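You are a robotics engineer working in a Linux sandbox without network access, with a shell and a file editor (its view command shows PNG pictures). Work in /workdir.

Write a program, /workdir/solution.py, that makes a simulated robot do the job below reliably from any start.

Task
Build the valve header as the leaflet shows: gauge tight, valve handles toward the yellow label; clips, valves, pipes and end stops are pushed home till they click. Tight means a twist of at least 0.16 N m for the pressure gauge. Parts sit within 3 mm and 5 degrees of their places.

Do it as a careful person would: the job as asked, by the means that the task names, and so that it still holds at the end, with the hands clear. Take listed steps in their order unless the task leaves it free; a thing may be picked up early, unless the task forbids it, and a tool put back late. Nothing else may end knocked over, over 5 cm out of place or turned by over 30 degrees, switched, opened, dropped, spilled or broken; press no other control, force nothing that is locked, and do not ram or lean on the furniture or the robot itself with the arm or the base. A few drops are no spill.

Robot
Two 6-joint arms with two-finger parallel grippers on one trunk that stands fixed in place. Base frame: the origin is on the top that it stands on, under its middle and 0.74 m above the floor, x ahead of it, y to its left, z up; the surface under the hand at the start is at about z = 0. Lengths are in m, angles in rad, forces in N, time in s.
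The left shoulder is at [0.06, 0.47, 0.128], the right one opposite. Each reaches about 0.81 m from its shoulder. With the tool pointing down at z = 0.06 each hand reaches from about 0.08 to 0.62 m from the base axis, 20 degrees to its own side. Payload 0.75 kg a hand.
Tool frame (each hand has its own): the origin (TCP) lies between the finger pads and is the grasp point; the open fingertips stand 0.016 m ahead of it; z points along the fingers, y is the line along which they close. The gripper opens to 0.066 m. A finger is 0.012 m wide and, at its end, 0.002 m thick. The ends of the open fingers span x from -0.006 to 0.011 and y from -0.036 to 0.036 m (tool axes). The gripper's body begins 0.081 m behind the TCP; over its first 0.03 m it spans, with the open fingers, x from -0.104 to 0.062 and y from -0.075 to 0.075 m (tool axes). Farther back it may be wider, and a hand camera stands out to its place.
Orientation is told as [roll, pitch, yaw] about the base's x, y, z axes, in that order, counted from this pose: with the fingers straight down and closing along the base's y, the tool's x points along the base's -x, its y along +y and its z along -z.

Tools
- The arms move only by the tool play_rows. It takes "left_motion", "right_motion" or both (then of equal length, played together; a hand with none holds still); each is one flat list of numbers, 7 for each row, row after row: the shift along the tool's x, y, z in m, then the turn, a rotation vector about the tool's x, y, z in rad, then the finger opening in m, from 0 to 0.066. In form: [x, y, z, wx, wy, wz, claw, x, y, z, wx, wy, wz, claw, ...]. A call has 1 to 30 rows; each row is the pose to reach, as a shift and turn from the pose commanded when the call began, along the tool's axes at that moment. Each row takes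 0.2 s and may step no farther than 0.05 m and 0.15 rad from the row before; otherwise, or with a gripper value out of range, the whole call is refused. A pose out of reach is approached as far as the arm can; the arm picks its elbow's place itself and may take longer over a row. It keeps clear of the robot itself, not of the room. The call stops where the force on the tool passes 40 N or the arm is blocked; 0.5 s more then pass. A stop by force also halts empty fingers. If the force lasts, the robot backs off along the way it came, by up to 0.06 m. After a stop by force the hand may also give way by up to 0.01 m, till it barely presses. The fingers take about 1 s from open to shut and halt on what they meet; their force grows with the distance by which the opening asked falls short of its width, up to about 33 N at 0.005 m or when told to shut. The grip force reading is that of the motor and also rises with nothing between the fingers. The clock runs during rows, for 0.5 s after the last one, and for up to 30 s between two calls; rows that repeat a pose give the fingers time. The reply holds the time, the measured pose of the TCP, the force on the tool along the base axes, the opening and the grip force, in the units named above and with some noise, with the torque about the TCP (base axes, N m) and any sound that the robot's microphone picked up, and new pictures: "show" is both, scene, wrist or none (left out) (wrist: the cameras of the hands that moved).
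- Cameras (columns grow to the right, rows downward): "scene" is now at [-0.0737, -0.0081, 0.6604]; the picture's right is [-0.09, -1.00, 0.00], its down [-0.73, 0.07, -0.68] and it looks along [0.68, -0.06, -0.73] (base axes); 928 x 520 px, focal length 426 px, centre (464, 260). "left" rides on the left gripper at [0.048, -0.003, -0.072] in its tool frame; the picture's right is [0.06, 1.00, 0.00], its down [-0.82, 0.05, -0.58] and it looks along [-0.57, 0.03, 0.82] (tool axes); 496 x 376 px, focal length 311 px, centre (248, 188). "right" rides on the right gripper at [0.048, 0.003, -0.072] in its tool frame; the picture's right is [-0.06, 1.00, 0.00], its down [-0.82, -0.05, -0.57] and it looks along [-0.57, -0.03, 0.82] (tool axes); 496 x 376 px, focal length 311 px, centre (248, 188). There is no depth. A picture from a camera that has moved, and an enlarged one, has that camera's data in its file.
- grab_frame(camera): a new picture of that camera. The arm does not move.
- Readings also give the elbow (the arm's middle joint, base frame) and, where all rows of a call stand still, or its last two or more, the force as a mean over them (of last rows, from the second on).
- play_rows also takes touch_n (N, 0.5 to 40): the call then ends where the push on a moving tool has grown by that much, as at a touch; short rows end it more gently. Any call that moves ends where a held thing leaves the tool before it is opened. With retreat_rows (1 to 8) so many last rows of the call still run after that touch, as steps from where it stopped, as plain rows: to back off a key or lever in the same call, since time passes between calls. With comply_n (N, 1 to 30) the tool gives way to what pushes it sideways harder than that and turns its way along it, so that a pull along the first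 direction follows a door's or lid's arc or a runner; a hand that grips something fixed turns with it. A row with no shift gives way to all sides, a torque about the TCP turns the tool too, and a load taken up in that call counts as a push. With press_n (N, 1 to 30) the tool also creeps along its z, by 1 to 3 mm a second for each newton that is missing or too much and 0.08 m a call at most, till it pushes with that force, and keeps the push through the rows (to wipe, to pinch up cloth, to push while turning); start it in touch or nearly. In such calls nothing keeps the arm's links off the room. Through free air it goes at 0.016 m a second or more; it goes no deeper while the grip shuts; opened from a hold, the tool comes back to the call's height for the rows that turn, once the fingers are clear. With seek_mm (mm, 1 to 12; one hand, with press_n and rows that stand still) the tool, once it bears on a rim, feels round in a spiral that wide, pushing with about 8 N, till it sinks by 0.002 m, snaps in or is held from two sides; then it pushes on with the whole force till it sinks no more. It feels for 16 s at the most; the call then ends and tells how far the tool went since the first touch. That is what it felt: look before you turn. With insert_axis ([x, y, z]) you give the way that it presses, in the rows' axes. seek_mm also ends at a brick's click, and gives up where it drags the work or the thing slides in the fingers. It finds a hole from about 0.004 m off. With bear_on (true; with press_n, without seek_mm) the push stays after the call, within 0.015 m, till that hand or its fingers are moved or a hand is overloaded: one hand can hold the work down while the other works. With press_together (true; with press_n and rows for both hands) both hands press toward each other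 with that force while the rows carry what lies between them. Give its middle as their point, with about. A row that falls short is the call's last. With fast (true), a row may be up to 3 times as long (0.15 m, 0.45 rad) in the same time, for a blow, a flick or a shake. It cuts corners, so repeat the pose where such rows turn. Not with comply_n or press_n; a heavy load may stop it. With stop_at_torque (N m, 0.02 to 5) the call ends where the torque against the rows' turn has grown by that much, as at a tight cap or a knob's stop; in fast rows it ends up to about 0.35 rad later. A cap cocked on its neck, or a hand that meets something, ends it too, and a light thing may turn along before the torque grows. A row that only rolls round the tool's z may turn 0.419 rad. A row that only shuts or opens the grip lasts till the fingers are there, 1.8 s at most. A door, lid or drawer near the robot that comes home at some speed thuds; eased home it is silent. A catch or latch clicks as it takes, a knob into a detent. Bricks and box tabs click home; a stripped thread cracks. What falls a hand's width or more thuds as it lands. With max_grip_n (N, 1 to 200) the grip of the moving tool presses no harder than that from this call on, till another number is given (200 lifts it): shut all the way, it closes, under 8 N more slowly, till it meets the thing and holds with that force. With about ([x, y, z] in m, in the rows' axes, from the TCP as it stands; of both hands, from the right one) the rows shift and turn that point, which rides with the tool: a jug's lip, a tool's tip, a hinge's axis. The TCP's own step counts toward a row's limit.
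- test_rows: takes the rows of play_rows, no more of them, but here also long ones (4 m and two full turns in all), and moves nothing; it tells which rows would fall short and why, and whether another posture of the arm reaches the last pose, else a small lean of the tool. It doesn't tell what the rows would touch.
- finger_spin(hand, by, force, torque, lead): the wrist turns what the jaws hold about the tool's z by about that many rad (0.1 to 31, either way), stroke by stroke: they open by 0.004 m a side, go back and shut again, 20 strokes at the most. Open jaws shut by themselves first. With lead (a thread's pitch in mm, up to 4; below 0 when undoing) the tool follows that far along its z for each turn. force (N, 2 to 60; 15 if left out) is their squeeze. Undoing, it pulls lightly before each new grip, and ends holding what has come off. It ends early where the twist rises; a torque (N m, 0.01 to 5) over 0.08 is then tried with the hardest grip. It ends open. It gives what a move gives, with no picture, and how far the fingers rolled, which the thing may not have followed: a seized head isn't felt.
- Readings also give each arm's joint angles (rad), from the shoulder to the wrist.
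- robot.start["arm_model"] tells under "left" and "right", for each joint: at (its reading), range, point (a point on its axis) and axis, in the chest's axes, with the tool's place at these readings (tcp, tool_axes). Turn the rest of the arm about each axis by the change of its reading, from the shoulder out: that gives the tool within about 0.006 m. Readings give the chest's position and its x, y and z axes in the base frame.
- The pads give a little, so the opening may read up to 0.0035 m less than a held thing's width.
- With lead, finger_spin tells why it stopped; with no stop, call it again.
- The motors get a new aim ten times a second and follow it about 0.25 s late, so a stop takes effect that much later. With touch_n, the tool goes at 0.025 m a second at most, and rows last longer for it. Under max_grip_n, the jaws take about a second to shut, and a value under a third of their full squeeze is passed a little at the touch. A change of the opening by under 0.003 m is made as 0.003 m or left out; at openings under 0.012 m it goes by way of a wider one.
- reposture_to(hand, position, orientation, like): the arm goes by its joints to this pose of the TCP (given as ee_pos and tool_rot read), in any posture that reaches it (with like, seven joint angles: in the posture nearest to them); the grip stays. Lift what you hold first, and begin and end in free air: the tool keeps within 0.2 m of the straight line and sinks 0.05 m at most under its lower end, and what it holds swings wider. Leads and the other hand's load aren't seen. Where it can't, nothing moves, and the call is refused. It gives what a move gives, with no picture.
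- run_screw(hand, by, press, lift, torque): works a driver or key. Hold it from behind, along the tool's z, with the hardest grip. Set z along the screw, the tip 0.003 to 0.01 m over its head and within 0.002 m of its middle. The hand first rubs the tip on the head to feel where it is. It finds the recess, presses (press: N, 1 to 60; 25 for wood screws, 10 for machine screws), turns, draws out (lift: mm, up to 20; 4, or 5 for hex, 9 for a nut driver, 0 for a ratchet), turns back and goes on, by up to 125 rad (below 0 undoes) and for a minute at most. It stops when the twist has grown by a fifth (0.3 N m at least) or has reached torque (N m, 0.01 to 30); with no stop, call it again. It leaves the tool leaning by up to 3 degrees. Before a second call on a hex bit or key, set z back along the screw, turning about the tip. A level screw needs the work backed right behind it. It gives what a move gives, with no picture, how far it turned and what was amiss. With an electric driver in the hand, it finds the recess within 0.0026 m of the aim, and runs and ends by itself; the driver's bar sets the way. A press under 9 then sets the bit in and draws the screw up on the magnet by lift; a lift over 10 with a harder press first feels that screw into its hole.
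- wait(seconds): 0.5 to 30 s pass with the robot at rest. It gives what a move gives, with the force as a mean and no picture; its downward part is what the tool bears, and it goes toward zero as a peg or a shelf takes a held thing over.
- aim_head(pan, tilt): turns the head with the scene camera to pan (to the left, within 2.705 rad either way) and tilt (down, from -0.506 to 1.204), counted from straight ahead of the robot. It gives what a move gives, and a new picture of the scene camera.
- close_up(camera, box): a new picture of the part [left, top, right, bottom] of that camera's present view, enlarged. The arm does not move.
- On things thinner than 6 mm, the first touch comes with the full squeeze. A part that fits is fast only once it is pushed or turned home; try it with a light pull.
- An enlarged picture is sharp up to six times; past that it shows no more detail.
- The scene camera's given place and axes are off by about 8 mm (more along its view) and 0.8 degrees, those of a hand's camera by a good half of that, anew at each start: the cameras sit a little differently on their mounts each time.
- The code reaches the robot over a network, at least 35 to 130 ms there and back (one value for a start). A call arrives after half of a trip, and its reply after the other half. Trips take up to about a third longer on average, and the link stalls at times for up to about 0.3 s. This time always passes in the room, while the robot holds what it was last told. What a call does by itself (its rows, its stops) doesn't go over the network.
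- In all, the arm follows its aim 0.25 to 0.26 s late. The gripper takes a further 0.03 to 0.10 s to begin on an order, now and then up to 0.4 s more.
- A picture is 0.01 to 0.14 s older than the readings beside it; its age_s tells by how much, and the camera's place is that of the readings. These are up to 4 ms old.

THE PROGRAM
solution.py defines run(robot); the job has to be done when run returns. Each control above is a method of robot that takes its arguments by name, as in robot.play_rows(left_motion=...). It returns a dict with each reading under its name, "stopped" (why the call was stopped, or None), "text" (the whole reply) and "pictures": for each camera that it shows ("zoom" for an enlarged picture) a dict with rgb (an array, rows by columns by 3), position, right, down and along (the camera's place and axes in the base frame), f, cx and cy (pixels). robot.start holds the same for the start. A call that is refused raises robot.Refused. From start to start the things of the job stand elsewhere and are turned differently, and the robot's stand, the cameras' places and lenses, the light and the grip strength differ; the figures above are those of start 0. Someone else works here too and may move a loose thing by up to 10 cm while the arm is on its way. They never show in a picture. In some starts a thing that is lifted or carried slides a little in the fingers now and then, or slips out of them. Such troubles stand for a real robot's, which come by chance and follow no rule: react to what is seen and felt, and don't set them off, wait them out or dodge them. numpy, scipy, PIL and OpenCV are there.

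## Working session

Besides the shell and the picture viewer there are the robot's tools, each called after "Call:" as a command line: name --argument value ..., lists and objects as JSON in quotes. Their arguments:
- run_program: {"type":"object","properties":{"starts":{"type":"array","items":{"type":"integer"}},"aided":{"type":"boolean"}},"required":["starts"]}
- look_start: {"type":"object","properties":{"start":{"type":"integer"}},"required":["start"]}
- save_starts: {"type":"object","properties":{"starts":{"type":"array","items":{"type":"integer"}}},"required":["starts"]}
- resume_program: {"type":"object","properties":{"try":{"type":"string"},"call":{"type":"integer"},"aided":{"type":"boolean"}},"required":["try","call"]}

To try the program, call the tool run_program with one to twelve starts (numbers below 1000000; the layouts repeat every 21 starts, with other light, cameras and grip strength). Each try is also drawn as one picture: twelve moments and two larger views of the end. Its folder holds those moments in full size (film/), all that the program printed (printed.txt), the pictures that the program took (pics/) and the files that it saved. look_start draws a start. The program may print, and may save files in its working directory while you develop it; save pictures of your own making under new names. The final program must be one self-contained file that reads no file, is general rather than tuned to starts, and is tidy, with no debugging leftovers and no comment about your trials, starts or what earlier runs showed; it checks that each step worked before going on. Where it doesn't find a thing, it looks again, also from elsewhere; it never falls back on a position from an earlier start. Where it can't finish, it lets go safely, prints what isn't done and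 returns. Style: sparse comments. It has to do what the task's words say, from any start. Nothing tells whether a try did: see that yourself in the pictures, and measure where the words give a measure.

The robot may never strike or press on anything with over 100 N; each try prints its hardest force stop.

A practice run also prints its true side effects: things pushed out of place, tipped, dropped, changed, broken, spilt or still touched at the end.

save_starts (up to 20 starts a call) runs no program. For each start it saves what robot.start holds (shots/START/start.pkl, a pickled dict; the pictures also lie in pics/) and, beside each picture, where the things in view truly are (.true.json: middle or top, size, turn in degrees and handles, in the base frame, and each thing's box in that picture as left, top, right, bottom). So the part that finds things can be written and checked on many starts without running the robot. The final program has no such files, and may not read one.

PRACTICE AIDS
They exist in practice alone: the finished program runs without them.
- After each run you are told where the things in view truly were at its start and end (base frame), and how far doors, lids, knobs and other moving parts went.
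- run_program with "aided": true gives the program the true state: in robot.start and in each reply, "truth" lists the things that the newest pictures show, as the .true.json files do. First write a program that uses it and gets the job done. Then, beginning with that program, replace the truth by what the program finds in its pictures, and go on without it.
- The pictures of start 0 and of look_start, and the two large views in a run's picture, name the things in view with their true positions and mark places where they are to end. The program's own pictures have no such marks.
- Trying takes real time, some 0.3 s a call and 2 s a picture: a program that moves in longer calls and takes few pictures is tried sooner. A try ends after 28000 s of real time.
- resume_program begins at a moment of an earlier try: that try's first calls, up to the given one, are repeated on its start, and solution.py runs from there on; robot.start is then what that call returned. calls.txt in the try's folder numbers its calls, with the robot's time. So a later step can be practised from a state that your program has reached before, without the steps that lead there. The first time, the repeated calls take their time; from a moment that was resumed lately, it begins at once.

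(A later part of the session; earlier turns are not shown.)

View /workdir/view/a.png

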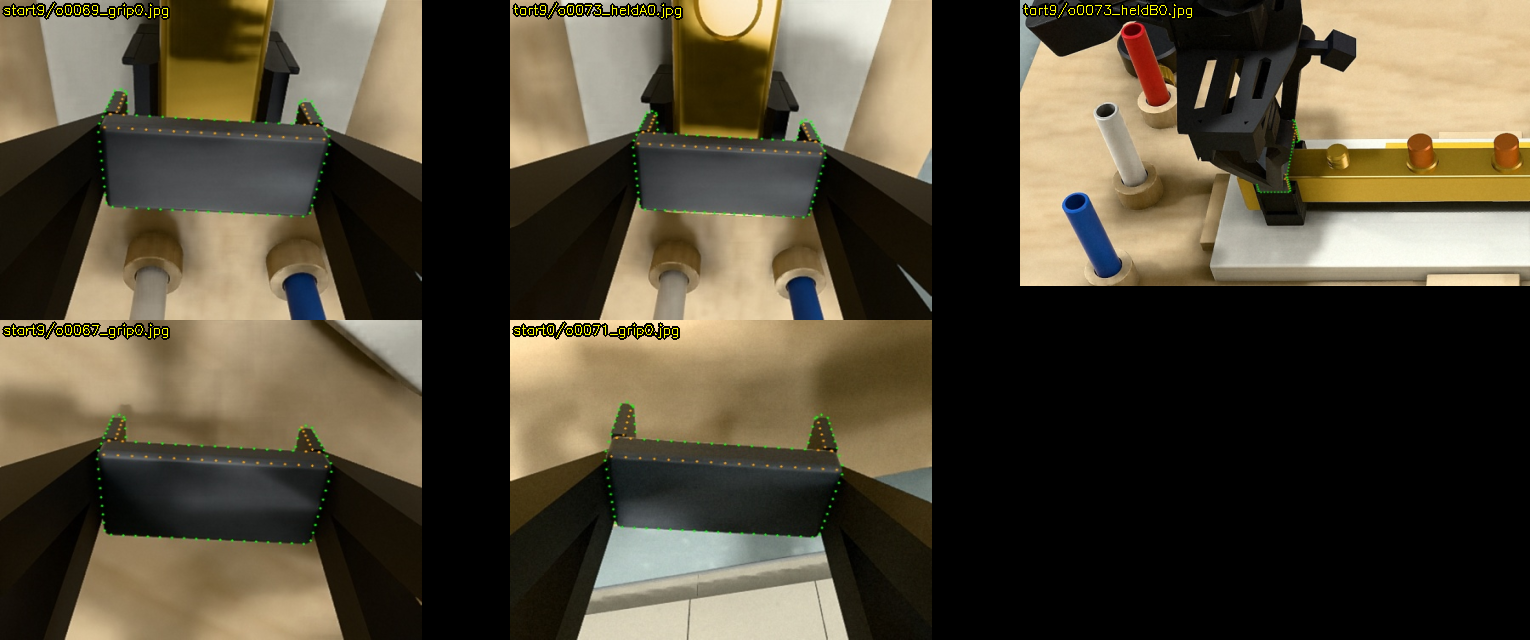

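```bash
cd /workdir && ls && wc -l src/*.py dev/*.py && cat mk.sh && cat src/a_geom.py src/b_parts.py
```

```text
__pycache__
dev
mk.sh
pics
runs
shots
solution.py
src
start0
view
   229 src/a_geom.py
   125 src/b_parts.py
   255 src/c_vision.py
   120 src/d_arm.py
   147 src/e_bench.py
   224 src/f_hand.py
   283 src/g_plan.py
   194 src/h_eyes.py
   283 src/i_job.py
    47 dev/base0.py
    27 dev/bias.py
    64 dev/collect.py
    35 dev/geo.py
    52 dev/geo2.py
    43 dev/geo3.py
    17 dev/geo4.py
    38 dev/geo5.py
    60 dev/layout.py
    20 dev/mont.py
     3 dev/sub.py
     8 dev/t.py
    20 dev/t2.py
    38 dev/t3.py
   114 dev/tail.py
    17 dev/util.py
    19 dev/x.py
  2482 total
#!/bin/bash
cd /workdir; cat src/*.py "$@" > solution.py
"""Builds the valve header. Lengths are in mm, poses are 4 x 4 matrices."""
import itertools

import cv2
import numpy as np
from scipy.spatial.transform import Rotation

PI = np.pi
DEG = PI / 180
X, Y, Z = np.eye(3)
RNG = np.random.default_rng(0)


# ---------------------------------------------------------------- geometry

def unit(v):
    return v / (np.linalg.norm(v, axis=-1, keepdims=True) + 1e-12)


def norm(v):
    return float(np.linalg.norm(v))


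def rot(w):
    a = norm(w)
    if a < 1e-12:
        return np.eye(3)
    x, y, z = np.asarray(w) / a
    k = np.array([[0, -z, y], [z, 0, -x], [-y, x, 0]])
    return np.eye(3) + np.sin(a) * k + (1 - np.cos(a)) * k @ k


def rotvec(R):
    return Rotation.from_matrix(R[:3, :3]).as_rotvec()


def pose(p=(0, 0, 0), R=None):
    T = np.eye(4)
    T[:3, 3] = p
    if R is not None:
        T[:3, :3] = R
    return T


def turn(w, about=(0, 0, 0)):
    R = rot(w)
    return pose(about - R @ about, R)


def inv(T):
    return pose(-T[:3, :3].T @ T[:3, 3], T[:3, :3].T)


def apply(T, P):
    return np.asarray(P, float) @ T[:3, :3].T + T[:3, 3]


def shifted(T, v):
    return pose(T[:3, 3] + v, T[:3, :3])


def gap(A, B):
    """Shift and turn, in base axes, that lead from A to B."""
    return B[:3, 3] - A[:3, 3], rotvec(B[:3, :3] @ A[:3, :3].T)


def nudged(T, v, w):
    return pose(T[:3, 3] + v, rot(w) @ T[:3, :3])


def blend(A, B, s):
    v, w = gap(A, B)
    return nudged(A, s * v, s * w)


def angle(a, b):
    return float(np.arccos(np.clip(unit(a) @ unit(b), -1, 1)))


def swing(a, b):
    """The least turn that takes direction a to direction b."""
    return unit(np.cross(a, b)) * angle(a, b)


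def frame(z, x):
    z = unit(np.asarray(z, float))
    y = unit(np.cross(z, x))
    return np.c_[np.cross(y, z), y, z]


def heading(a):
    return np.array([np.cos(a), np.sin(a), 0])


# ---------------------------------------------------------------- solids

RED, BLUE, WHITE, BRASS, COPPER, BLACK, GREY, WOOD, PLAIN = range(9)
BOX, ROD, RING = range(3)


def box(x, y, z, stuff):
    lim = np.array([a if np.ndim(a) else (-a, a) for a in (x, y, z)], float)
    lim.sort(axis=1)
    return BOX, np.eye(3), lim.mean(1), np.diff(lim)[:, 0] / 2, stuff


def slab(a, b, across, wide, thick, stuff):
    """A box from a to b that reaches by wide toward across; thick is its span along the third axis."""
    a, b = np.array(a, float), np.array(b, float)
    R = frame(b - a, across)
    _, _, c, half, _ = box((0, wide), thick, (0, norm(b - a)), stuff)
    return BOX, R, a + R @ c, half, stuff


def rod(r, z0, z1, stuff, at=(0, 0, 0), axis=Z, kind=ROD):
    R = frame(axis, Y if abs(axis[1]) < .9 else X)
    return kind, R, at + axis * (z0 + z1) / 2, np.array([r, r, abs(z1 - z0) / 2]), stuff


def ring(r, z, stuff, **place):
    """A circle that shows in pictures but has no body."""
    return rod(r, z, z, stuff, kind=RING, **place)


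class Shape:
    """A set of boxes and cylinders."""

    def __init__(self, solids=(), arrays=None):
        self.arrays = arrays or [np.array(a) for a in zip(*solids)]
        self.kind, self.R, self.c, self.half, self.stuff = self.arrays
        self.marks = None

    def at(self, T):
        out = Shape(arrays=[self.kind, T[:3, :3] @ self.R, apply(T, self.c), self.half, self.stuff])
        out.marks = self.creases()
        return out

    def only(self, keep):
        return Shape(arrays=[a[keep] for a in self.arrays])

    def __add__(self, other):
        if other is None:
            return self
        return Shape(arrays=[np.concatenate(p) for p in zip(self.arrays, other.arrays)])

    def local(self, P):
        return (P[None] - self.c[:, None]) @ self.R

    def distance(self, P):
        """Signed distance of each point from each solid."""
        L = self.local(P)
        q = np.abs(L) - self.half[:, None]
        k = self.kind != BOX
        q[k, :, 0] = np.hypot(L[k, :, 0], L[k, :, 1]) - self.half[k, :1]
        q[k, :, 1] = -1e3
        d = np.sqrt((np.maximum(q, 0) ** 2).sum(-1)) + np.minimum(q.max(-1), 0)
        d[self.kind == RING] = 1e3
        return d

    def cast(self, eye, P, shrink=0.):
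        """First solid on each ray from eye through P, and where (1 is at P)."""
        o = self.local(eye[None]).astype(np.float32)
        d = ((P - eye) @ self.R + 1e-9).astype(np.float32)
        h = np.maximum(self.half - shrink, 1e-3)[:, None].astype(np.float32)
        a, b = (-h - o) / d, (h - o) / d
        lo, hi = np.minimum(a, b), np.maximum(a, b)
        t0 = np.maximum(np.maximum(lo[..., 0], lo[..., 1]), lo[..., 2])
        t1 = np.minimum(np.minimum(hi[..., 0], hi[..., 1]), hi[..., 2])
        k = self.kind == ROD
        o, d = o[k], d[k]
        A = d[..., 0] ** 2 + d[..., 1] ** 2
        mid = -(o[..., 0] * d[..., 0] + o[..., 1] * d[..., 1]) / A
        room = h[k, :, 0] ** 2 - (o[..., 0] * d[..., 1] - o[..., 1] * d[..., 0]) ** 2 / A
        span = np.where(room > 0, np.sqrt(np.abs(room) / A), -1)
        t0[k], t1[k] = np.maximum(t0[k], mid - span), np.minimum(t1[k], mid + span)
        t0[(t0 > t1) | (t0 < 0) | (self.kind == RING)[:, None]] = np.inf
        first = t0.argmin(0)
        return first, t0[first, np.arange(len(P))]

    def creases(self):
        """Points on the box edges and cylinder rims: solid, place in it, direction."""
        if self.marks is None:
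            out = [(np.zeros(0, int), np.zeros((0, 3)), np.zeros((0, 3)))]
            for k, (kind, h) in enumerate(zip(self.kind, self.half)):
                if kind == BOX:
                    for axis, s, t in itertools.product(range(3), (-1, 1), (-1, 1)):
                        u = np.roll([[v, s, t] for v in spread(h[axis])], axis, 1)
                        out.append((np.full(len(u), k), u, np.tile(np.eye(3)[axis], (len(u), 1))))
                    continue
                a = np.linspace(0, 2 * PI, int(np.clip(h[0] * 3, 16, 56)), endpoint=False)
                for s in (-1, 1)[:1 + (kind == ROD)]:
                    out.append((np.full(len(a), k), np.c_[np.cos(a), np.sin(a), 0 * a + s],
                                np.c_[-np.sin(a), np.cos(a), 0 * a]))
            self.marks = [np.concatenate(a) for a in zip(*out)]
        return self.marks

    def outline(self, eye):
        """The creases and the cylinders' flanks as seen from eye."""
        out = [self.creases()]
        for k in np.flatnonzero(self.kind == ROD):
            o = (eye - self.c[k]) @ self.R[k]
            ratio = self.half[k, 0] / (np.hypot(o[0], o[1]) + 1e-9)
            if ratio < 1:
                v = spread(self.half[k, 2])
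                for a in np.arctan2(o[1], o[0]) + np.arccos(ratio) * np.array([-1, 1]):
                    out.append((np.full(len(v), k), heading(a) + np.outer(v, Z), np.tile(Z, (len(v), 1))))
        return [np.concatenate(a) for a in zip(*out)]

    def near(self, p, reach):
        return self.only(self.distance(np.asarray(p, float)[None])[:, 0] < reach)

    def hulls(self):
        a = (np.arange(12) + .5) * PI / 6
        u = np.array([np.c_[np.cos(a), np.sin(a), 0 * a + s] for s in (-1, 1)]).reshape(1, -1, 3)
        u = np.where(self.kind[:, None, None] == BOX, np.sign(u), u)
        return self.c[:, None] + (u * self.half[:, None]) @ self.R.transpose(0, 2, 1)

    def points(self, k, u):
        return self.c[k] + np.einsum('nij,nj->ni', self.R[k], u * self.half[k])


def spread(half):
    n = int(np.clip(half if half < 16 else 12 + half / 4, 1, 50))
    return (np.arange(n) * 2 + 1) / n - 1


def join(shapes):
    shapes = [s for s in shapes if s is not None]
    return Shape(arrays=[np.concatenate(a) for a in zip(*(s.arrays for s in shapes))]) if shapes else None


# ---------------------------------------------------------------- the parts

BOARD_TOP = 14.
BOARD_X, BOARD_Y = (-105., 225.), 350.
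COLOURS = {'blue': BLUE, 'white': WHITE, 'red': RED}
HOLDER_X = {'blue': -55., 'white': 20., 'red': 95.}
SPIGOT_Y = {'blue': 32., 'white': -23., 'red': -78.}
STUD_Y, SADDLE_Y = 86.3, 125.3


def board_shape():
    s = [box(BOARD_X, BOARD_Y, (-BOARD_TOP, 0), WOOD), rod(5, 0, 8, WOOD, np.array([175., 310, 0]))]
    for a in (-1, 1):
        s += [box((56 * a, 68 * a), 30, (0, 8.5), WOOD), box(30, (171 * a, 183 * a), (0, 8.5), WOOD)]
    for x in HOLDER_X.values():
        s += [rod(7, 0, 11, WOOD, np.array([x, -235, 0])), rod(15, 0, 17, WOOD, np.array([x, 235, 0]))]
    return Shape(s)


def mount_shape():
    s = [box(55, 170, (0, 16), WHITE), box((31, 51), 65, (15, 16.1), BRASS)]
    for y in (-SADDLE_Y, SADDLE_Y):
        span = (y - 12.3, y + 12.3)
        s.append(box(22.6, span, (16, 28), BLACK))
        for a in (-1, 1):
            s += [box((13.5 * a, 19.9 * a), span, (28, 53.5), BLACK), box((15.5 * a, 19.4 * a), span, (52.5, 55.5), BLACK)]
            s += [box((19.9 * a, 22.6 * a), (y + 10.6 * b, y + 12.3 * b), (28, 50.5), BLACK) for b in (-1, 1)]
    return Shape(s)


def header_shape():
    s = [box(12.7, 140, 12.7, BRASS), rod(11.7, -168, -150, BRASS, axis=Y), rod(6.9, 12.7, 24.5, BRASS, STUD_Y * Y)]
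    for a in (-1, 1):
        s += [box(16, (140 * a, 149 * a), 14.8, BRASS), box(14.8, (140 * a, 149 * a), 16, BRASS),
              box(14.8, (145 * a, 150 * a), 14.8, BRASS)]
    for y in SPIGOT_Y.values():
        s += [rod(10.3, 12.7, 16, BRASS, y * Y), rod(7.9, 16, 32, COPPER, y * Y), rod(6.9, 31, 33, COPPER, y * Y)]
    return Shape(s)


def clip_shape():
    return Shape([box(22.5, 9.8, (13, 18.8), GREY)] + [box((20.1 * a, 22.5 * a), 9.8, (0, 13), GREY) for a in (-1, 1)])


def gauge_shape():
    return Shape([rod(10.7, 0, 15.5, BRASS), rod(5.4, 15.5, 21, BRASS), rod(25, -8.5, 12, BLACK, 45 * Z, X),
                  rod(23, -10.5, -8, BLACK, 45 * Z, X), rod(23, 11, 12.2, PLAIN, 45 * Z, X)])


def valve_shape(c):
    return Shape([rod(12, .7, 16.8, c), rod(11.3, 0, 1, c), rod(11.3, 16.8, 43.8, BRASS), rod(12, 43.8, 61.3, c),
                  rod(11.3, 61, 62, c), rod(4.8, 10, 19, BRASS, 30 * Z, X), box((18.3, 25), 5.1, (12.6, 47.2), c),
                  ring(7.8, 0, c), ring(7.8, 62, c)])


def pipe_shape(c):
    return Shape([rod(8, 0, 85, c), ring(5.7, 0, c), ring(5.7, 85, c)])


def stop_shape(c):
    return Shape([rod(12, .5, 3.5, c), rod(12, 3.5, 7.8, PLAIN), rod(12, 7.8, 16, c), rod(12, 16, 19.8, c),
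                  rod(10, 19.8, 22, c), ring(8, .5, c)])


def leaflet_shape():
    return Shape([slab([95, 0, 8], [-55, 0, 265], X, -3, (-210, 210), WHITE), box((-97, 90), 210, (0, 4), PLAIN)])


def tray_shape():
    walls = [box(*spans, (0, 26), RED) for a in (-1, 1) for spans in (((56 * a, 60 * a), 60), (60, (56 * a, 60 * a)))]
    return Shape([box(60, 60, (0, 3), RED)] + walls)


BOARD, MOUNT, LEAFLET, TRAY = board_shape(), mount_shape(), leaflet_shape(), tray_shape()
FLIP = turn(PI * Z)
UPEND = {'valve': turn(PI * X, 31 * Z), 'pipe': turn(PI * X, 42.5 * Z)}


class Part:
    """A loose thing: its shape, the ways it can lie (ups), and the turns that leave it looking the same (twins)."""

    def __init__(self, name, shape, middle, ups, twins=(), colour=None):
        self.name, self.shape, self.middle, self.colour = name, shape, np.array(middle, float), colour
        self.kind = name.split()[-1]
        self.weight = {'header': 5.3, 'gauge': .7, 'valve': .4}.get(self.kind, 0.)
        self.round = self.kind in ('pipe', 'stop')
        self.twins = np.array([np.eye(4)] + list(twins))
        self.stuffs = [s for s in np.unique(shape.stuff) if s < WOOD]
        P = np.concatenate([shape.points(*shape.outline(d * 1e4)[:2]) for d in (X, Y, X + Y, X - Y)])
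        self.skin = P[np.unique(np.round(P / 3.5), axis=0, return_index=True)[1]]
        self.radius = np.linalg.norm(self.skin - self.middle, axis=1).max()
        self.rests = []
        for up in ups:
            R = frame(up, Z if abs(up[2]) < .9 else X).T
            self.rests.append(pose(np.r_[-(R @ self.middle)[:2], -(P @ R[2]).min()], R))
        self.T, self.home, self.lead = None, False, 0.

    def centre(self, T=None):
        return apply(self.T if T is None else T, self.middle)

    def lying(self, step, both_ends=False):
        """Its poses on a level top, with the middle over the origin."""
        out = []
        upended = [rest @ UPEND[self.kind] for rest in self.rests if both_ends and self.kind == 'valve']
        for rest in self.rests + upended:
            whole = step if self.round and abs(rest[2, 2]) > .9 else 180 if self.kind == 'clip' and rest[2, 2] else 360
            out += [turn(a * DEG * Z) @ rest for a in np.arange(0, whole, step)]
        return out


def make_parts():
    spins = [turn(a * DEG * Z) for a in range(15, 360, 15)]
    parts = [Part('header', header_shape(), (0, -3, 0), (Z, X, -X))]
    for colour, c in COLOURS.items():
        parts.append(Part(colour + ' pipe', pipe_shape(c), 42.5 * Z, (Z, X), spins, colour))
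    for colour, c in COLOURS.items():
        parts.append(Part(colour + ' valve', valve_shape(c), (2, 0, 31), ((-.28, .96, 0), Z), (), colour))
    parts.append(Part('gauge', gauge_shape(), 38 * Z, (Z, X, -X)))
    for which in ('first', 'second'):
        parts.append(Part(which + ' clip', clip_shape(), 12 * Z, (Z, -Z, Y, X), [FLIP]))
    for colour, c in COLOURS.items():
        parts.append(Part(colour + ' stop', stop_shape(c), 11 * Z, (Z, -Z, X), spins, colour))
    return parts
```

```bash
cd /workdir && cat src/c_vision.py src/d_arm.py
```

```text
# ---------------------------------------------------------------- pictures

def ramp(v, lo, hi):
    return np.clip((v - lo) / (hi - lo), 0, 1)


def stuff_maps(rgb):
    """How much each pixel looks like each material, from 0 to 1."""
    rgb = cv2.GaussianBlur(rgb, (0, 0), .8)
    h, s, v = cv2.split(cv2.cvtColor(rgb, cv2.COLOR_RGB2HSV))
    r, g, b = cv2.split(rgb + .005)
    h = np.where(h > 300, h - 360, h)
    lit = ramp(v * s, .03, .09)
    return {
        RED: ramp(s, .45, .62) * ramp(h, 16, 9) * ramp(h, -40, -25) * lit,
        BLUE: ramp(s, .35, .52) * ramp(h, 195, 205) * ramp(h, 260, 245) * lit,
        WHITE: ramp(s, .25, .14) * ramp(v, .38, .65) * ramp(r / g, .92, .98),
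        BRASS: np.maximum(ramp(s, .54, .7) * ramp(h, 27, 33) * lit, ramp(v, .88, .95) * ramp(h, 43, 47) * ramp(s, .25, .36)) * ramp(h, 68, 58),
        COPPER: ramp(s, .54, .7) * ramp(h, 8, 14) * ramp(h, 33, 27) * lit,
        BLACK: ramp(v, .38, .22) * ramp(v * s, .16, .09),
        GREY: ramp(v * s, .16, .09) * np.maximum(ramp(b / g - .025 * ramp(v, .45, .7), .99, 1.025) * ramp(v, .85, .72), ramp(v, .45, .3)),
    }


def sample(image, uv):
    uv = uv.astype(np.float32)
    return cv2.remap(image, uv[..., 0], uv[..., 1], cv2.INTER_LINEAR, borderMode=cv2.BORDER_REPLICATE)


def white_balance(rgb):
    """Gains that give the board's plywood its usual tint."""
    c = rgb[::3, ::3].reshape(-1, 3) + 1e-3
    g, b = c[:, 1] / c[:, 0], c[:, 2] / c[:, 0]
    wood = (c[:, 0] > 100) & (c[:, 0] < 250) & (b > .5) & (b < .86) & (g < 1.03) & (g / b > 1.15) & (g / b < 1.45)
    if wood.mean() < .02:
        return np.ones(3)
    gain = np.array([1, .88 / np.median(g[wood]), .68 / np.median(b[wood])])
    return gain / gain.min()


class View:
    """A picture with its camera; T is the camera's pose in the frame that is fitted in."""

    def __init__(self, picture, gain=1.):
        self.raw = picture['rgb']
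        self.rgb = np.minimum(self.raw * (gain / 255.), 1).astype(np.float32)
        self.f = picture['f']
        self.centre = np.array([picture['cx'], picture['cy']]) - .5
        self.size = np.array(self.rgb.shape[1::-1])
        self.told = pose(np.array(picture['position']) * 1e3, frame(picture['along'], picture['right']))
        self.T = self.told
        self.stuff = stuff_maps(self.rgb)
        self.smooth = cv2.GaussianBlur(np.sqrt(self.rgb + .02), (0, 0), .9)
        self.fields = {}

    @property
    def eye(self):
        return self.T[:3, 3]

    def project(self, P):
        L = (P - self.eye) @ self.T[:3, :3]
        return self.centre + self.f * L[..., :2] / np.maximum(L[..., 2:], 1)

    def depth(self, P):
        return (P - self.eye) @ self.T[:3, 2]

    def rays(self, uv):
        d = (np.asarray(uv, float) - self.centre) / self.f
        return d @ self.T[:3, :2].T + self.T[:3, 2]

    def on_level(self, uv, z):
        d = self.rays(uv)
        return self.eye + d * (z - self.eye[2]) / d[..., 2:]

    def inside(self, uv, margin=3):
        return ((uv > margin) & (uv < self.size - 1 - margin)).all(-1)

    def paint(self, shape, scale):
        """The pixels that a shape covers, in the picture shrunk by scale."""
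        mask = np.zeros(np.round(self.size[::-1] / scale).astype(int), np.uint8)
        for P in shape.hulls():
            if self.depth(P).min() > 5:
                uv = np.clip((self.project(P) + .5) / scale - .5, -1e4, 1e4)
                cv2.fillConvexPoly(mask, cv2.convexHull(np.round(uv * 4).astype(np.int32)), 1, shift=2)
        return mask

    def field(self, stuff, blur):
        """Slope of a material's map, or doubled edge direction, about 1 on a clean edge."""
        if (stuff, blur) not in self.fields:
            if stuff is None:
                if blur == 0:
                    gx, gy = (cv2.Sobel(self.smooth, -1, a, 1 - a, scale=1 / 8) for a in (1, 0))
                    xx, yy, xy = ((a * b).sum(-1) for a, b in ((gx, gx), (gy, gy), (gx, gy)))
                    out = np.dstack([xx - yy, 2 * xy]) / (xx + yy + 4e-4)[..., None]
                else:
                    out = cv2.GaussianBlur(self.field(None, 0), (0, 0), blur) * (.5 + blur / 2)
            else:
                m = cv2.GaussianBlur(self.stuff[stuff], (0, 0), blur)
                out = np.dstack([cv2.Sobel(m, -1, a, 1 - a, scale=(blur + .3) * 2.5 / 8) for a in (1, 0)])
            self.fields[stuff, blur] = out
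        return self.fields[stuff, blur]


class Edges:
    """The visible edge points of a shape in a view, with the material on either side."""

    def __init__(self, view, shape, others=None, most=500):
        self.view = view
        k, u, d = shape.outline(view.eye)
        P = shape.points(k, u)
        keep = np.flatnonzero(view.inside(view.project(P)) & (view.depth(P) > 15))
        keep = keep[shape.cast(view.eye, P[keep], .08)[1] > 1 - .4 / view.depth(P[keep])]
        if len(keep) > 1.5 * most:
            keep = keep[np.linspace(0, len(keep) - 1, int(1.5 * most)).astype(int)]
        k, u, d, P = k[keep], u[keep], d[keep], P[keep]
        uv, z = view.project(P), view.depth(P)
        t = view.project(P + .1 * np.einsum('nij,nj->ni', shape.R[k], d)) - uv
        n = unit(np.c_[-t[:, 1], t[:, 0]])
        good = np.linalg.norm(t, axis=1) * z / view.f > .02
        whole = shape + others
        sides = []
        for s in (-1, 1):
            first, far = whole.cast(view.eye, view.eye + view.rays(uv + 2 * s * n) * z[:, None])
            sides.append(np.where(np.isfinite(far), whole.stuff[first], -1))
            good &= ~((first >= len(shape.kind)) & (far < 1 - 6 / z))
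        self.k, self.u, self.P, self.uv, self.z, self.n = (a[good] for a in (k, u, P, uv, z, n))
        self.behind, self.ahead = sides[0][good], sides[1][good]
        self.border = self.behind != self.ahead
        self.count = len(self.P)

    def slope(self, about):
        """Pixel shift of each point for a shift and a turn of the shape about a point."""
        R = self.view.T[:3, :3]
        xy = (self.uv - self.view.centre) / self.view.f
        J = (R.T[None, :2] - xy[..., None] * R[:, 2]) * (self.view.f / self.z)[:, None, None]
        return np.concatenate([J, np.cross((self.P - about)[:, None], J)], -1)

    def support(self, uv, blur, pick=slice(None)):
        """How well the picture shows these edges at the places uv (points by tries by 2)."""
        n, behind, ahead = self.n[pick], self.behind[pick], self.ahead[pick]
        n = n.astype(np.float32)[:, None]
        e = sample(self.view.field(None, blur), uv)
        plain = e[..., 0] * (n[..., 0] ** 2 - n[..., 1] ** 2) + e[..., 1] * 2 * n[..., 0] * n[..., 1]
        out = .4 * np.clip(plain, -.3, 1)
        signed, count = np.zeros_like(out), np.zeros((len(out), 1), np.float32)
        for stuff in self.view.stuff:
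            sign = (ahead == stuff).astype(np.float32) - (behind == stuff)
            i = np.flatnonzero(sign)
            if len(i):
                g = sample(self.view.field(stuff, blur), uv[i])
                signed[i] += sign[i, None] * (g[..., 0] * n[i, :, 0] + g[..., 1] * n[i, :, 1])
                count[i] += 1
        return out + .6 * np.clip(signed / np.sqrt(np.maximum(count, 1)), -.5, 1)

    def measure(self, reach):
        """Offset along the normal to the likeliest edge near each point, and its weight."""
        steps = np.arange(-np.ceil(reach) - 1, np.ceil(reach) + 1.1, .5)
        uv = self.uv[:, None] + steps[:, None] * self.n[:, None]
        colour = sample(self.view.smooth, uv)
        g = np.linalg.norm(colour[:, 2:] - colour[:, :-2], axis=-1)
        fit = np.maximum(self.support(uv[:, 2:-2], 1.5), 0)
        mid = g[:, 1:-1]
        merit = fit * mid / (mid + .02) * ((mid >= g[:, 2:]) & (mid >= g[:, :-2]))
        i = (merit * np.exp(-(steps[2:-2] / reach) ** 2)).argmax(1)
        j = np.arange(self.count)
        a, b, c = g[j, i], g[j, i + 1], g[j, i + 2]
        return steps[i + 2] + .25 * np.clip((c - a) / (2 * b - a - c + 1e-9), -1, 1), merit[j, i]


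def leeway(shift, spin, axes=np.eye(3)):
    """Six columns that span the likely shifts (mm) and turns (degrees) along the given axes."""
    S = np.zeros((6, 6))
    S[:3, :3] = axes[:3, :3] * shift
    S[3:, 3:] = axes[:3, :3] * spin * DEG
    return S


def moved_cov(cov, by):
    """A covariance of shift and turn, told for a point that lies by so much from the present one."""
    A = np.eye(6)
    A[:3, 3:] = np.cross(np.eye(3), by).T
    return A @ cov @ A.T


class Fit:
    """Pose of a shape from its edges in one or more views, starting from a guess T and a leeway."""

    def __init__(self, views, shape, T, S, others=None, about=(0, 0, 0), search=True, tries=500):
        self.views, self.shape, self.others, self.S = views, shape, others, S
        self.start, self.about = T, apply(T, about)
        self.x = np.zeros(6)
        self.score, self.count, self.matched, self.cov = 0., 0, 0., S @ S.T
        if search:
            self.search(tries)
        self.refine((5, 3, 2, 1.5) if search else (7, 4, 2.5, 1.5))

    @property
    def T(self):
        m = self.S @ self.x
        return shifted(turn(m[3:], self.about), m[:3]) @ self.start

    def edges(self, most=500):
        shape = self.shape.at(self.T)
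        found = [Edges(v, shape, self.others, most) for v in self.views]
        pivot = self.about + (self.S @ self.x)[:3]
        return [(e, e.slope(pivot) @ self.S) for e in found if e.count]

    def search(self, tries):
        swarm, shrink = None, 1.
        for blur in (12, 6, 6, 3, 3, 1.5):
            seen = self.edges(130)
            if not seen:
                return
            J = np.concatenate([j for _, j in seen])
            size = np.sqrt((J ** 2).sum(1).mean(0)) + 1e-6
            if swarm is None:
                if blur > 3 and size.max() < 1.2 * blur:
                    continue
                swarm = RNG.normal(size=(3 * tries, 6))
            else:
                jitter = RNG.normal(size=(tries, 6)) * np.minimum(.7 * blur / size, shrink)
                jitter[:len(swarm)] = 0
                swarm = np.resize(swarm, (tries, 6)) + jitter
            shrink *= .7
            score = 0
            for e, j in seen:
                uv = e.uv[:, None] + (j @ (swarm - self.x).T).transpose(0, 2, 1)
                score = score + e.support(uv, blur).sum(0)
            score = score / len(J) - .004 * (swarm ** 2).sum(1)
            swarm = swarm[np.argsort(-score)[:tries // 12]]
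            self.x = swarm[0].copy()

    def refine(self, reaches):
        for reach in reaches:
            seen = self.edges()
            if not seen:
                self.score, self.count, self.matched = 0., 0, 0.
                return
            J = np.concatenate([np.einsum('ni,nij->nj', e.n, j) for e, j in seen])
            off, merit = (np.concatenate(a) for a in zip(*(e.measure(reach) for e, _ in seen)))
            step = np.zeros(6)
            for _ in range(5):
                miss = off - J @ step
                w = merit / (1 + (miss / (reach / 2.5)) ** 2) ** 2 * min(1, 150 / len(J))
                H = J.T @ (w[:, None] * J) + np.eye(6)
                step = np.linalg.solve(H, J.T @ (w * off) - self.x)
            self.x = self.x + step
        hit = merit * np.exp(-(miss / 1.5) ** 2)
        border = np.concatenate([e.border for e, _ in seen])
        self.count = int(border.sum())
        self.score = float(hit.sum() / (self.count + .4 * (len(J) - self.count) + 10))
        self.matched = float(((hit > .12) & border).sum() / (self.count + 5))
        self.cov = self.S @ np.linalg.inv(H) @ self.S.T


# ---------------------------------------------------------------- arm model

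LEFT, RIGHT = -1, 1
BENT = 1.02
LOW = np.array([-3., -1.78, .58, -3., .22, -3.])
HIGH = np.array([3., 1.19, 3.1, 3., 2.1, 3.])
FLANGE = np.array([[0, 0, 1.], [0, 1, 0], [-1, 0, 0]])
DOWN = np.diag([-1., 1, -1])
UPPER, FORE, TOOL = np.array([60., 0, 300]), 300., 199.7
OPEN = 66.


def shoulder(side):
    return np.array([60., -470 * side, 128])


def stretch(side, p):
    return np.linalg.norm((p - shoulder(side))[..., :2], axis=-1)


def spin(axis, a):
    R = np.zeros(np.shape(a) + (3, 3))
    i, j = (axis + 1) % 3, (axis + 2) % 3
    R[..., axis, axis] = 1
    R[..., i, i] = R[..., j, j] = np.cos(a)
    R[..., j, i], R[..., i, j] = np.sin(a), -np.sin(a)
    return R


def links(side, q):
    """Tool pose, wrist and elbow for joint angles (one set or many)."""
    q = np.moveaxis(q, -1, 0)
    A = spin(2, side * q[0]) @ spin(1, q[1])
    B = A @ spin(1, q[2] - PI / 2)
    C = B @ spin(0, side * q[3]) @ spin(1, q[4]) @ spin(0, side * q[5])
    elbow = shoulder(side) + A @ UPPER
    wrist = elbow + B[..., 0] * FORE
    T = np.zeros(C.shape[:-2] + (4, 4))
    T[..., :3, :3], T[..., :3, 3], T[..., 3, 3] = C @ FLANGE, wrist + C[..., 0] * TOOL, 1
    return T, wrist, elbow


def forward(side, q):
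    return links(side, q)[0]


def inverse(side, T):
    """Joint angles for tool poses, and by how much the stretched arm falls short."""
    C = T[..., :3, :3] @ FLANGE.T
    w = T[..., :3, 3] - C[..., 0] * TOOL - shoulder(side)
    a, r = np.arctan2(w[..., 1], w[..., 0]), np.hypot(w[..., 0], w[..., 1])
    d, upper = np.hypot(r, w[..., 2]), norm(UPPER)
    up = np.arctan2(w[..., 2], r) + np.arccos(np.clip((upper ** 2 + d ** 2 - FORE ** 2) / (2 * upper * d), -1, 1))
    rise = np.arctan2(w[..., 2] - upper * np.sin(up), r - upper * np.cos(up))
    q1 = PI / 2 - up - np.arctan2(UPPER[0], UPPER[2])
    M = np.swapaxes(spin(2, a) @ spin(1, -rise), -1, -2) @ C
    q = np.stack([side * a, q1, PI / 2 - q1 - rise, side * np.arctan2(M[..., 1, 0], -M[..., 2, 0]),
                  np.arccos(np.clip(M[..., 0, 0], -1, 1)), side * np.arctan2(M[..., 0, 1], M[..., 0, 2])], -1)
    return q, np.maximum(d - upper - FORE, 0)


def jacobian(side, q):
    T = forward(side, q + 1e-5 * np.eye(7, 6, -1))
    return np.array([np.r_[gap(T[0], t)] for t in T[1:]]).T * 1e5


def lens(side):
    """The hand camera's stated pose in the tool's axes."""
    return pose([48, 3 * side, -72], frame([-.5749, -.0343 * side, .8175], [-.0598 * side, .9982, 0]))


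def finger_shape(opening, filled=True):
    s = []
    for a in (-1, 1):
        y = a * opening / 2
        s += [box((-1.9, 7.8), (y, y + 1.37 * a), (12, 15), BLACK),
              slab([-1.9, y, 15], [-21.2, y + 5.4 * a, -38.5], X, 6, (0, -1.2 * a), BLACK),
              slab([7.8, y + 1.37 * a, 15], [16.4, y + 21.2 * a, -28.5], -X, 6, (0, -1.2 * a), BLACK)]
        if filled:
            for b in (6, 14, 24, 36, 50, 66):
                span = (y + a * (.1 * b + 1), y + a * min(1 + .45 * b, 25))
                s.append(box((max(-1 - .36 * b, -25), 7 + .25 * b), span, (15 - b, 7 - 1.15 * b), BLACK))
    return Shape(s)


GRIPPER = Shape([box(20, 75, (-101, -81), BLACK), box((-40, 25), 22, (-135, -101), BLACK), box((44, 60), 8, (-88, -73), BLACK),
                 box((-115, -40), 21, (-130, -90), BLACK), box(25, 30, (-210, -135), BLACK)])


def hand_balls():
    """Balls that fill the hand: place in the tool's axes, share of the opening along y, radius."""
    out = []
    for s, b in itertools.product((-1, 1), (1, 5, 10, 16, 23, 31, 41, 53, 67, 82)):
        inner, outer = .08 * b, min(1.6 + .45 * b, 26)
        r = (outer - inner) / 2
        for x in np.linspace(max(-2 - .36 * b, -27) + .8 * r, min(8 + .25 * b, 27) - .8 * r, 3):
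            out.append((x, s * (inner + r), 15.5 - b, s / 2, r))
    out += [(x, y, -91, 0, 15) for x in (-11, 11) for y in np.linspace(-66, 66, 7)]
    out += [(x, 0, z, 0, r) for x, z, r in ((52, -79, 13), (36, -88, 11), (5, -116, 28), (-25, -116, 28), (-60, -112, 24),
                                            (-93, -108, 30), (0, -148, 34), (0, -175, 36), (0, -200, 44))]
    return np.array(out)


HAND = hand_balls()
RADII = np.r_[HAND[:, 4], [46, 40, 36, 36, 36, 40, 52], [42] * 4]
WARY = np.r_[np.clip((15 - HAND[:, 2]) / 16, 0, 8), [10] * 11]


def hand_points(T, opening):
    P = HAND[:, :3] + np.multiply.outer(opening, np.outer(HAND[:, 3], Y))
    return P @ np.swapaxes(T[..., :3, :3], -1, -2) + T[..., None, :3, 3]


def arm_points(side, q, opening):
    T, wrist, elbow = links(side, q)
    fore = [wrist + (elbow - wrist) * s for s in np.linspace(1 / 7, 1, 7)]
    upper = [elbow + (shoulder(side) - elbow) * s for s in (.2, .4, .6, .8)]
    return np.concatenate([hand_points(T, opening), np.stack(fore + upper, -2)], -2)
```

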